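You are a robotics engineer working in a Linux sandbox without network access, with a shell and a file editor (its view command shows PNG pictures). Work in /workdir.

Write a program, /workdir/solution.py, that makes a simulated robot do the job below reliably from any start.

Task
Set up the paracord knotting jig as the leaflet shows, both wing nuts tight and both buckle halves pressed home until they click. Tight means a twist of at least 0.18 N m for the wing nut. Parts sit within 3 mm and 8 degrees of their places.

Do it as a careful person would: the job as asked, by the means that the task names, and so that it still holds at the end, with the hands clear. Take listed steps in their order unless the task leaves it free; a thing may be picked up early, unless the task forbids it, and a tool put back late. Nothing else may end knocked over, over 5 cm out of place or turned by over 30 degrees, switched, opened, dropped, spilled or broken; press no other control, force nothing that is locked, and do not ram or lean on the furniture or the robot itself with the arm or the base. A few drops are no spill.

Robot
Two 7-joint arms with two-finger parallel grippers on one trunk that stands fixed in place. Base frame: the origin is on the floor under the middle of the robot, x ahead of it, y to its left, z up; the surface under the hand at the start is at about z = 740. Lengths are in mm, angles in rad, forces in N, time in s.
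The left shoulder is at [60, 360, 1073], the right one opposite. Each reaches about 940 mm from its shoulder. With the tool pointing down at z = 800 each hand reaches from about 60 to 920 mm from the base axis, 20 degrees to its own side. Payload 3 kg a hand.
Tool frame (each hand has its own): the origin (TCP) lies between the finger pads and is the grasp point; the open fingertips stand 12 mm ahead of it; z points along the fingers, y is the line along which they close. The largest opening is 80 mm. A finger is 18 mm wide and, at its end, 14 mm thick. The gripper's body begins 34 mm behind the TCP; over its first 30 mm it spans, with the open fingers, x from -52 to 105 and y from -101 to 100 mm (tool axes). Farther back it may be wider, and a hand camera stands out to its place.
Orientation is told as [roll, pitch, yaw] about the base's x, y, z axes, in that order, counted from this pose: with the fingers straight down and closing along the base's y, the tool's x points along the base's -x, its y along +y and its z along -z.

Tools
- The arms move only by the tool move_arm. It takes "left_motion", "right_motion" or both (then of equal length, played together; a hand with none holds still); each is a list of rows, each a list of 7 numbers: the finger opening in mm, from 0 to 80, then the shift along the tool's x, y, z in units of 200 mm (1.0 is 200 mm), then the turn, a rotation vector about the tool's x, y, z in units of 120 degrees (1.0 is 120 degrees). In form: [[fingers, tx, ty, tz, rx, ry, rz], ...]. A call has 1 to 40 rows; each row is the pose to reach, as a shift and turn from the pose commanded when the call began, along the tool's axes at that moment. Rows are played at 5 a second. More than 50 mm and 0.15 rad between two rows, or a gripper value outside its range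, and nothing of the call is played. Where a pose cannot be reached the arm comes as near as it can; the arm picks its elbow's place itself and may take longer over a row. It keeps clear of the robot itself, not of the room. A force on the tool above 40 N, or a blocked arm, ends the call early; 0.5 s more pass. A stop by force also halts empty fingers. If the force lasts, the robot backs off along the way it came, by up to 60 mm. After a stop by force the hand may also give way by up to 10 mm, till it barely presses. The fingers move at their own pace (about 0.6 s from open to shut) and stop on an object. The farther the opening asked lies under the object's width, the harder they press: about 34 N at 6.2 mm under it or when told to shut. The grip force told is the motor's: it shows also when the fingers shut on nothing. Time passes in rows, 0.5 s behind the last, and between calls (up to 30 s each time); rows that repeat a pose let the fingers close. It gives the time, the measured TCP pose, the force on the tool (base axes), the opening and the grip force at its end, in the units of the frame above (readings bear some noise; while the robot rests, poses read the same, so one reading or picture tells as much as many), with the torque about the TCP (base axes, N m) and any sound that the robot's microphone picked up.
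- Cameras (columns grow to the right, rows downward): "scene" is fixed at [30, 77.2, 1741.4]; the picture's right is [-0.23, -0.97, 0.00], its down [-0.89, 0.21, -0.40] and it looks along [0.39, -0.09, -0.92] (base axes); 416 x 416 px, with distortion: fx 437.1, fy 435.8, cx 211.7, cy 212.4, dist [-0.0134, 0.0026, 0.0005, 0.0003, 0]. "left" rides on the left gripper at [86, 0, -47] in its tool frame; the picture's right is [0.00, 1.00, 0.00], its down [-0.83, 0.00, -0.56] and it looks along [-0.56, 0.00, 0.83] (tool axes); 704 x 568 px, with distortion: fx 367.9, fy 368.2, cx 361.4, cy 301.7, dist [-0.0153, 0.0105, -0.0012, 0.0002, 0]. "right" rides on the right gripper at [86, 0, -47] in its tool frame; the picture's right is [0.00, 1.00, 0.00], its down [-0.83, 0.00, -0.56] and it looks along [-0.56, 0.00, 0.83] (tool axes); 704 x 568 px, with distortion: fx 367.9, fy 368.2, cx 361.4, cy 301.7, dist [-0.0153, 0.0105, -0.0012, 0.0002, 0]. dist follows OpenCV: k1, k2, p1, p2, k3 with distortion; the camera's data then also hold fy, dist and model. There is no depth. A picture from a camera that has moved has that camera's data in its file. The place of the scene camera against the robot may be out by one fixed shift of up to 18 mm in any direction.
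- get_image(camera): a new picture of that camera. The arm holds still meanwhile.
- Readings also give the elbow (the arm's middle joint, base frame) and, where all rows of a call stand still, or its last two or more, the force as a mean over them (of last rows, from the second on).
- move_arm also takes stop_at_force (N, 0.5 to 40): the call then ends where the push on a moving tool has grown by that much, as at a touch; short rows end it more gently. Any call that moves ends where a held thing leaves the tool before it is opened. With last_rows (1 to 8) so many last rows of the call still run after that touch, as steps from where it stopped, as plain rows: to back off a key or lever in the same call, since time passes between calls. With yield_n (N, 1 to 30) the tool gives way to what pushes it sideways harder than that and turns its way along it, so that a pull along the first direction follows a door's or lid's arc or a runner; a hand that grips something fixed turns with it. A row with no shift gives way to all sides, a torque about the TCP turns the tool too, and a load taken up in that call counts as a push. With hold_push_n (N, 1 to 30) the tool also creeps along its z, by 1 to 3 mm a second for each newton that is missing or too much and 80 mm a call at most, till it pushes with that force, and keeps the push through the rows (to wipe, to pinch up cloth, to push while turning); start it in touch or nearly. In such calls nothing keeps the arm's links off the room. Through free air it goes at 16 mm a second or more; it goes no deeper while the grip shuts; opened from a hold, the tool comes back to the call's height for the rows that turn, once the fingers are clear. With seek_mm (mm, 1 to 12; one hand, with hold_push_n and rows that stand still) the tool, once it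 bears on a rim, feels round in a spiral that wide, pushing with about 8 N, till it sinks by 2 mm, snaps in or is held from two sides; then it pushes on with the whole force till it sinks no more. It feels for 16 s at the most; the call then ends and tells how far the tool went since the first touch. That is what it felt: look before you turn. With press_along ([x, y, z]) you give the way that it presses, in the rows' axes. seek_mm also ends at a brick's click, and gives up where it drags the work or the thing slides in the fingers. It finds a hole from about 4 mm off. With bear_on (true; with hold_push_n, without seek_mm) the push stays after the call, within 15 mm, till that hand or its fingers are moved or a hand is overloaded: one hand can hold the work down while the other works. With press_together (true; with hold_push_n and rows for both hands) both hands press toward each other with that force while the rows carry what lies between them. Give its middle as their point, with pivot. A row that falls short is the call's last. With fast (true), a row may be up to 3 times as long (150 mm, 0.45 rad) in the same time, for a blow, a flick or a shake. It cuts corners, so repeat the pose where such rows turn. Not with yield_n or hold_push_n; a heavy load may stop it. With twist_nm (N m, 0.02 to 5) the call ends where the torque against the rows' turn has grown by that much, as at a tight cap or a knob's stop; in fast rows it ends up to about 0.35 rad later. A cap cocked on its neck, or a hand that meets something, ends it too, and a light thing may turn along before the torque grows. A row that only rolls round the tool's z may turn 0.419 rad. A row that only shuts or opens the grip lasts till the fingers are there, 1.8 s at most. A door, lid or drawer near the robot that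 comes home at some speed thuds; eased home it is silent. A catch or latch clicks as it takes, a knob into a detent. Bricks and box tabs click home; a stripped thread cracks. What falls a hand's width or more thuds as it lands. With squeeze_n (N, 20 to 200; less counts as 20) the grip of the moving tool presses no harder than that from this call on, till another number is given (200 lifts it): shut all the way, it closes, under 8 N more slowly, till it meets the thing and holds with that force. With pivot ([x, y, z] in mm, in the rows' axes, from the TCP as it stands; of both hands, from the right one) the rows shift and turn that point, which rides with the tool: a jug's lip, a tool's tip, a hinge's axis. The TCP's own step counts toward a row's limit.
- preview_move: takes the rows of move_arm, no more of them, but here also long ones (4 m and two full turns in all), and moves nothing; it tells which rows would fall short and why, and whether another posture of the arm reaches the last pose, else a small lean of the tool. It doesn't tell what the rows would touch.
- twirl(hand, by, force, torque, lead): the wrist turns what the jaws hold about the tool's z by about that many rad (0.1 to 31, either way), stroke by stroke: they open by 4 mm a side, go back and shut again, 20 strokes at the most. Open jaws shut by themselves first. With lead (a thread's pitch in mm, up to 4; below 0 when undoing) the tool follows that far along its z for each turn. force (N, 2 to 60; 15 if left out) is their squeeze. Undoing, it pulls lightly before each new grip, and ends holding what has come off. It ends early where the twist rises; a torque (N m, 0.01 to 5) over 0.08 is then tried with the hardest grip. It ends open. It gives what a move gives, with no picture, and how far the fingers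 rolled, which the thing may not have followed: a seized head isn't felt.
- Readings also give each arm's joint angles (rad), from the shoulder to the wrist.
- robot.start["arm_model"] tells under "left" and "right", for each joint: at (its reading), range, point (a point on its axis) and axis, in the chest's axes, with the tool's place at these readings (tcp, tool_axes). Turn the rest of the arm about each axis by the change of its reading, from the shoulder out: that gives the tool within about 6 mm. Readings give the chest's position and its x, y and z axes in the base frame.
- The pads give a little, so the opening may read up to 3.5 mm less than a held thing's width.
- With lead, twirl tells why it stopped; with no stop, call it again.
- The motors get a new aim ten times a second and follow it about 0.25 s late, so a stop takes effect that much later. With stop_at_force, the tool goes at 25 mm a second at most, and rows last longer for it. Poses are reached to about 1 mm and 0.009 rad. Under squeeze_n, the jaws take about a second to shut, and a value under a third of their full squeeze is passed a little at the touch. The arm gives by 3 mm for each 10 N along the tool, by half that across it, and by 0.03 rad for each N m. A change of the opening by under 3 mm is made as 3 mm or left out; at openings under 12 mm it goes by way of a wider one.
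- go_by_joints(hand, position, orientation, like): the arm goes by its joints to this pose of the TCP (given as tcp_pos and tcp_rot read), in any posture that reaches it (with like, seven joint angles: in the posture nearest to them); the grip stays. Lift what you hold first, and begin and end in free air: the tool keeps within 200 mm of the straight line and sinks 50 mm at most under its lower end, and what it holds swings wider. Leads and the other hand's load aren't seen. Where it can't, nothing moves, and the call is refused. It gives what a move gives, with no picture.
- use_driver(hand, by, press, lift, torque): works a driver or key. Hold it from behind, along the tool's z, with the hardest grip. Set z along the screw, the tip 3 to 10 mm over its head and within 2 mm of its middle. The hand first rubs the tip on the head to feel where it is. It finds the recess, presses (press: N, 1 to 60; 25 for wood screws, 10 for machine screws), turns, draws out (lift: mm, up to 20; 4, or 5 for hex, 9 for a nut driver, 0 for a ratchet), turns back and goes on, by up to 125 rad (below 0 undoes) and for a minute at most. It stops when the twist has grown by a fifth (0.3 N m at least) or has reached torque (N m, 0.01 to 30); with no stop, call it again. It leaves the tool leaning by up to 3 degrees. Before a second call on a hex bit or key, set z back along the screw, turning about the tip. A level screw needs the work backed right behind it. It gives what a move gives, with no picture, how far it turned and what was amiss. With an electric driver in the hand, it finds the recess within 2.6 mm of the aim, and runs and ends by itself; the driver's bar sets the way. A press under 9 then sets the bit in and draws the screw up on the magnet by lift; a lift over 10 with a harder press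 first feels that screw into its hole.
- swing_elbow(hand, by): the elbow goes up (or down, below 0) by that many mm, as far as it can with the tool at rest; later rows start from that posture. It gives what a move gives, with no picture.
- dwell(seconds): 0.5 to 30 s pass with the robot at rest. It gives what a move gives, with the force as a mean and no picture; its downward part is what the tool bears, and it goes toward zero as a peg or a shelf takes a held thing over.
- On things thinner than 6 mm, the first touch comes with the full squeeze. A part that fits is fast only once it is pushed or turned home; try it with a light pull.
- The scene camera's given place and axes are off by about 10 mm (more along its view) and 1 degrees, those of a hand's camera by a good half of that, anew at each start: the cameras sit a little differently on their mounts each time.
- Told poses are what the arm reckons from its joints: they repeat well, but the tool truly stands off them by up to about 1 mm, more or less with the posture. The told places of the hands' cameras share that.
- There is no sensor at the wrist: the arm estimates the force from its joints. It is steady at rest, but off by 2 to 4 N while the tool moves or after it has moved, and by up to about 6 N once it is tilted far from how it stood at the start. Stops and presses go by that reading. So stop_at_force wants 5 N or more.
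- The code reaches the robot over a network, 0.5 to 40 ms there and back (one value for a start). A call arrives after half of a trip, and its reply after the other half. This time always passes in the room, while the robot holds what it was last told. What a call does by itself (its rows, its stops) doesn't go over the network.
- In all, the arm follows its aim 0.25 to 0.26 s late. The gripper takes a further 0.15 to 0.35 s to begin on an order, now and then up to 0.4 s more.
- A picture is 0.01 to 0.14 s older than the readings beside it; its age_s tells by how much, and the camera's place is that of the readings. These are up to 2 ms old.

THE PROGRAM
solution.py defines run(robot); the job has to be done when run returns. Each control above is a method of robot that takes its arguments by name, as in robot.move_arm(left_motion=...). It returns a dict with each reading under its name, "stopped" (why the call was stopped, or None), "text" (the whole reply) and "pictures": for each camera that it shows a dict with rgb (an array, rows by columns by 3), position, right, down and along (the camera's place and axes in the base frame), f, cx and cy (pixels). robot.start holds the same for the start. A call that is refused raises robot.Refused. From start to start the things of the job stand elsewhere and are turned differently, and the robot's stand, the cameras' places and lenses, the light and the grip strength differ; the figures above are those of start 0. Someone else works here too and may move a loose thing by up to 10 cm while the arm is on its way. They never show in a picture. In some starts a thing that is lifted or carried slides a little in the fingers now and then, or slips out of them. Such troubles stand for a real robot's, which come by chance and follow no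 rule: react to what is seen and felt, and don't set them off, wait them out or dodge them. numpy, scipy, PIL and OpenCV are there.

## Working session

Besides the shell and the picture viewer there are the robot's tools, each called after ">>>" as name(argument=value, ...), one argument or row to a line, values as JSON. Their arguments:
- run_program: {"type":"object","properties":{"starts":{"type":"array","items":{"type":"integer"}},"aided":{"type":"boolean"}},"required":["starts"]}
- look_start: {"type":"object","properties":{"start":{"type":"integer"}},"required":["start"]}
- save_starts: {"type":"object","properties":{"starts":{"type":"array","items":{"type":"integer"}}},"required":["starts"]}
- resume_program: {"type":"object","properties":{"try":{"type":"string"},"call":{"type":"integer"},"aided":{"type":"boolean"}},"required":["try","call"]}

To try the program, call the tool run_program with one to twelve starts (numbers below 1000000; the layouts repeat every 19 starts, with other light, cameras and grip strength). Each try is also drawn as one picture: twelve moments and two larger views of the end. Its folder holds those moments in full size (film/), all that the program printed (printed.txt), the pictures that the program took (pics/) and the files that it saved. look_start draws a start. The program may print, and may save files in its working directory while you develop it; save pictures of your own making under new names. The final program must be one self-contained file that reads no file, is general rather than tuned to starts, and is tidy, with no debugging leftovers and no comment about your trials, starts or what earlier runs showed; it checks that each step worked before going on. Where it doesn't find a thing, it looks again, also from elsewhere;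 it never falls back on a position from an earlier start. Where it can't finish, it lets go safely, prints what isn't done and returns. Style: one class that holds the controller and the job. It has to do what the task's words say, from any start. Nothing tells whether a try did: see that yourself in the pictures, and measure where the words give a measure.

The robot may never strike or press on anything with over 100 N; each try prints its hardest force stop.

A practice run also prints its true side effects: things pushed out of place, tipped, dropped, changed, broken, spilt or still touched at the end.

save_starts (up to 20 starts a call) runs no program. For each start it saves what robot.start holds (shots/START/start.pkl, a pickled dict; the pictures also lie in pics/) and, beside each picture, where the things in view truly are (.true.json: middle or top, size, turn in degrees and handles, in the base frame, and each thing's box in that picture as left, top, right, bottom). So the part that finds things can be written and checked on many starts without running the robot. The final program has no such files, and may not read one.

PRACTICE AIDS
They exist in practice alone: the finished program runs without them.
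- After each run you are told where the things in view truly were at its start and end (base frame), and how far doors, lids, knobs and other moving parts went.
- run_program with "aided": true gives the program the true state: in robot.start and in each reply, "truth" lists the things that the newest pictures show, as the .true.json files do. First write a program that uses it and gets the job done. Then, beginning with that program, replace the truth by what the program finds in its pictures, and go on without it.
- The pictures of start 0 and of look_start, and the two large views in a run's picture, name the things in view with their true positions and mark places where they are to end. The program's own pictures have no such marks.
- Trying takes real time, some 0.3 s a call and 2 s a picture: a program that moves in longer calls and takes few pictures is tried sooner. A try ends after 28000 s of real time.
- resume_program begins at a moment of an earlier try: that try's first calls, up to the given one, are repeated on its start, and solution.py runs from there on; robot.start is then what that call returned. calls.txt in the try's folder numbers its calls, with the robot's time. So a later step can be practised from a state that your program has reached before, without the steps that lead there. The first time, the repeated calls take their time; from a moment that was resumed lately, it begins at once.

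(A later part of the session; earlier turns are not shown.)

View /workdir/dev/v/a.png

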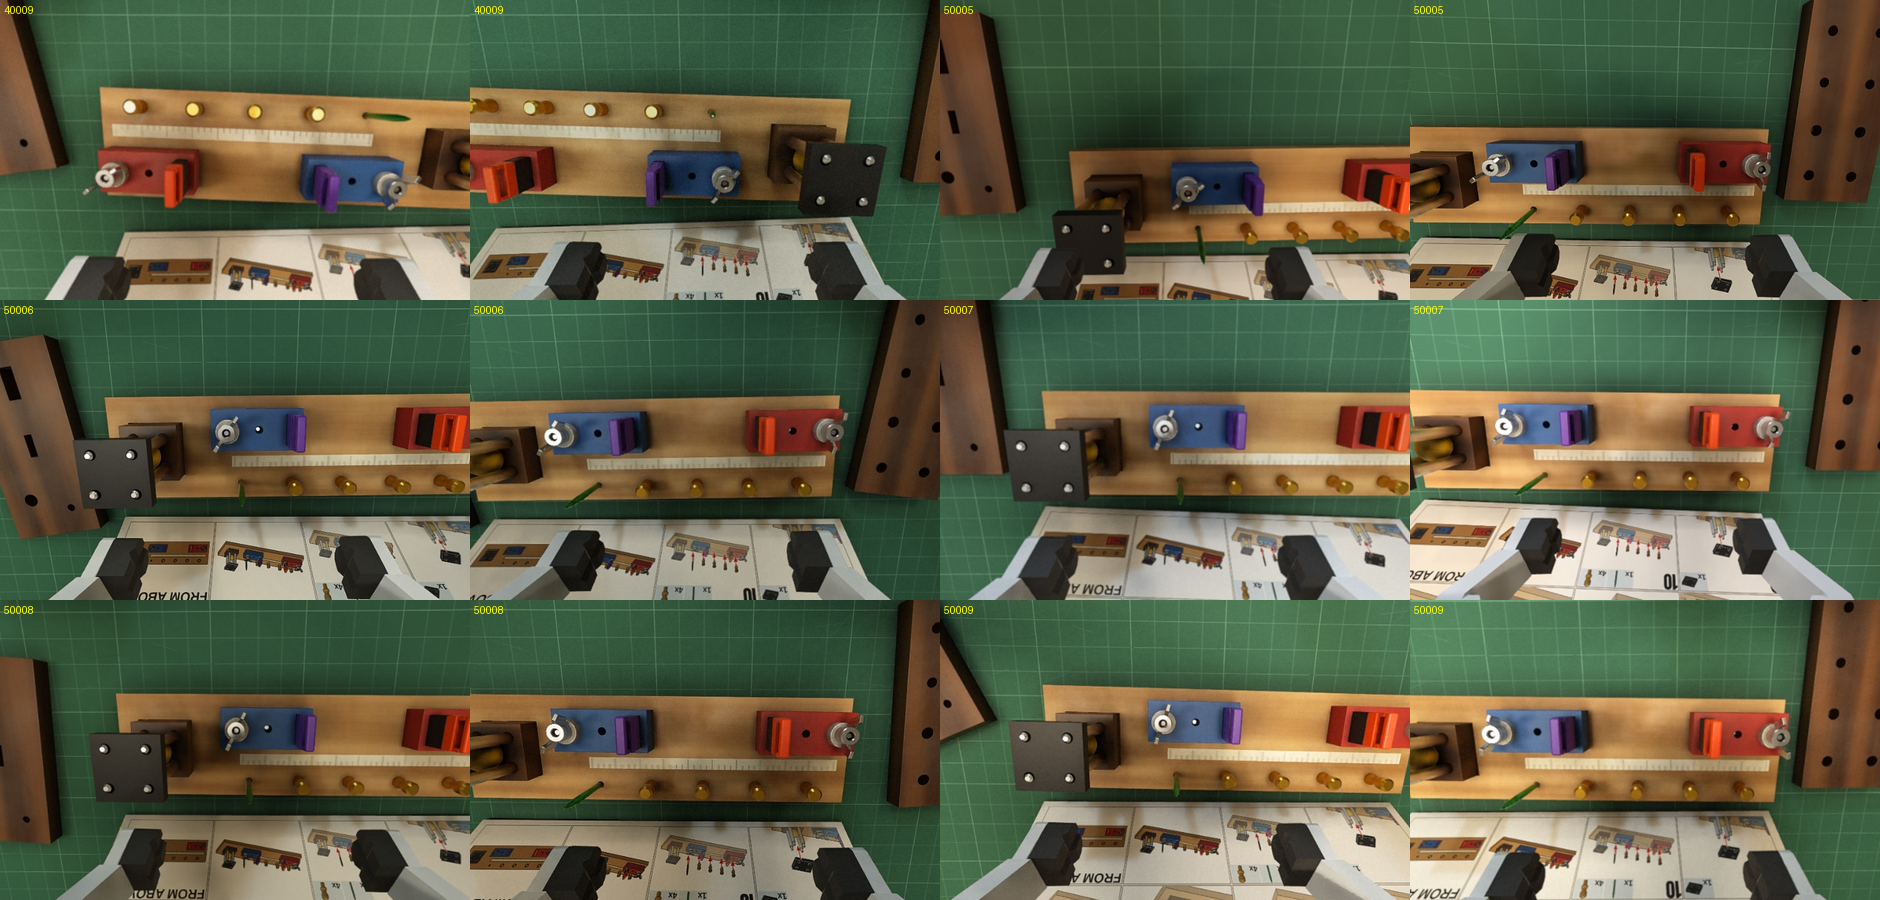

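View /workdir/dev/v/b.png

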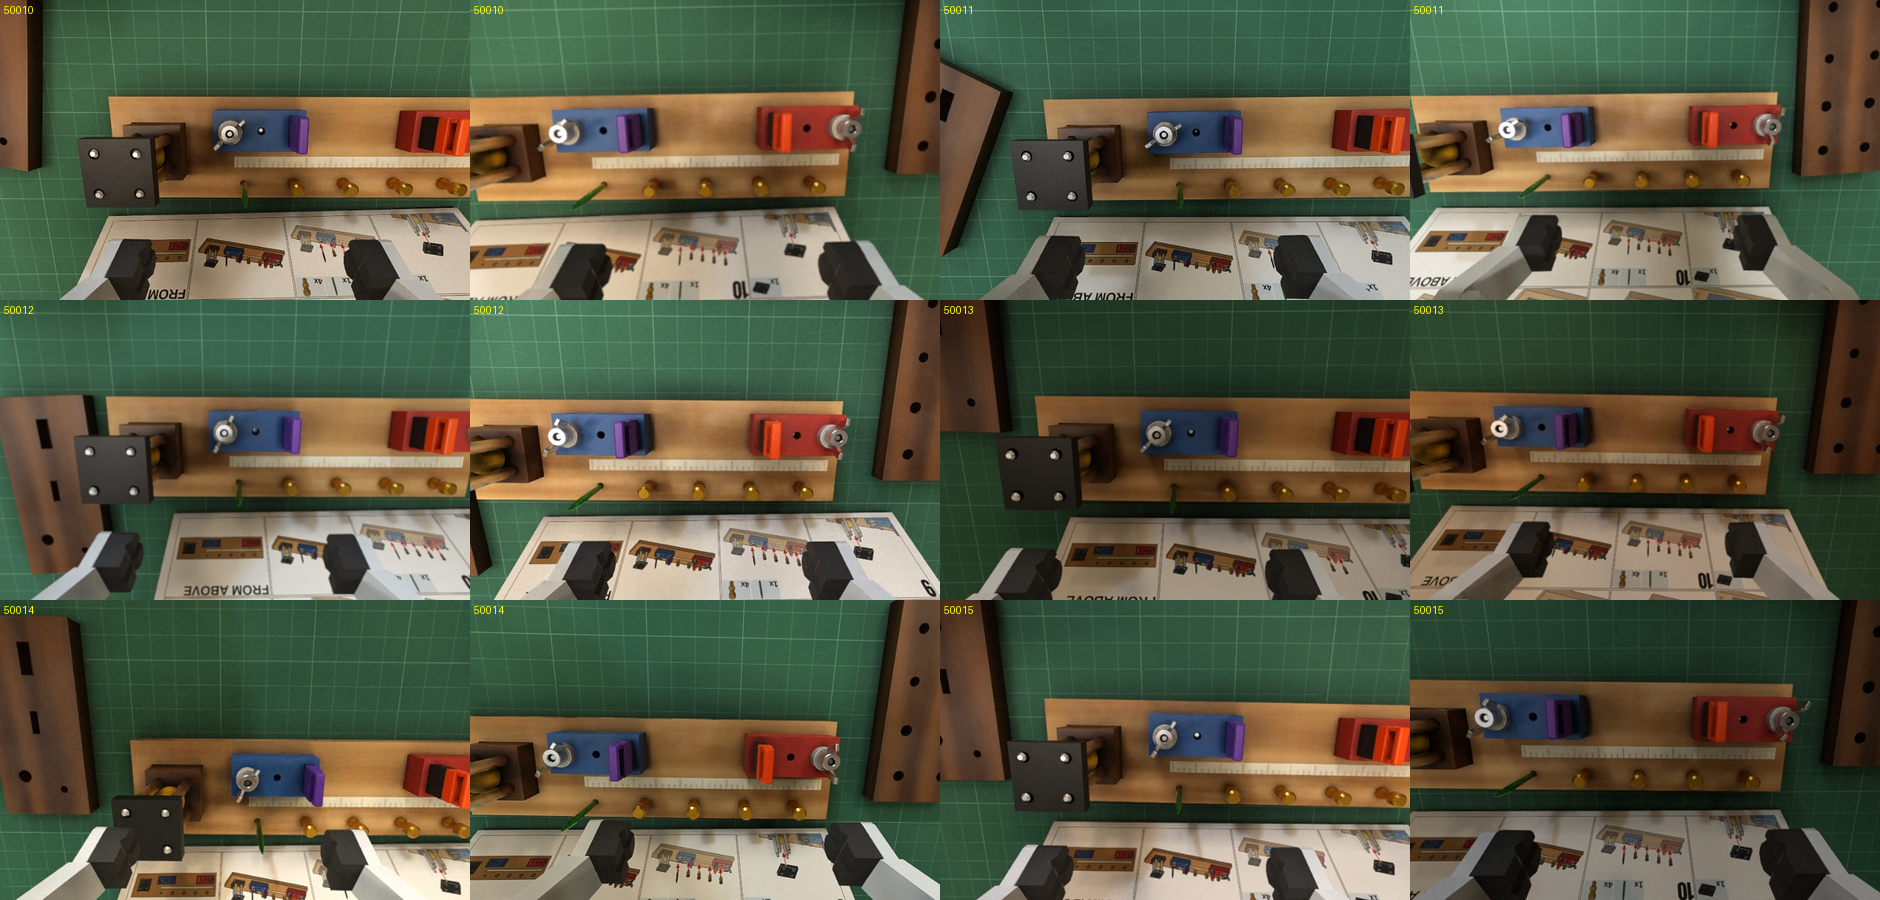

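```bash
cd /workdir; cmp solution.py runs/064_start50015/solution.py && echo "same as validated"; grep -n -E "self\.note|open\(|pickle|truth|TODO|start ?[0-9]" solution.py; grep -c "^class " solution.py; grep -n "^class \|^import\|^from" solution.py; cat runs/064_*/printed.txt | sed -E 's/.*(left the tool).*/slip/; s/.*missed.*/missed/' | sort | uniq -c
```

```text
same as validated
1
1:import re
2:from contextlib import suppress
3:from functools import cache
4:from itertools import product
5:from types import SimpleNamespace as Record
7:import cv2
8:import numpy as np
9:from scipy.ndimage import gaussian_filter
10:from scipy.spatial import ConvexHull
11:from scipy.spatial.transform import Rotation
1115:class JigSetter:
     12 The jig is set up.
      2 Trouble: the rod does not sit in the left hand
      6 missed
     14 slip
```

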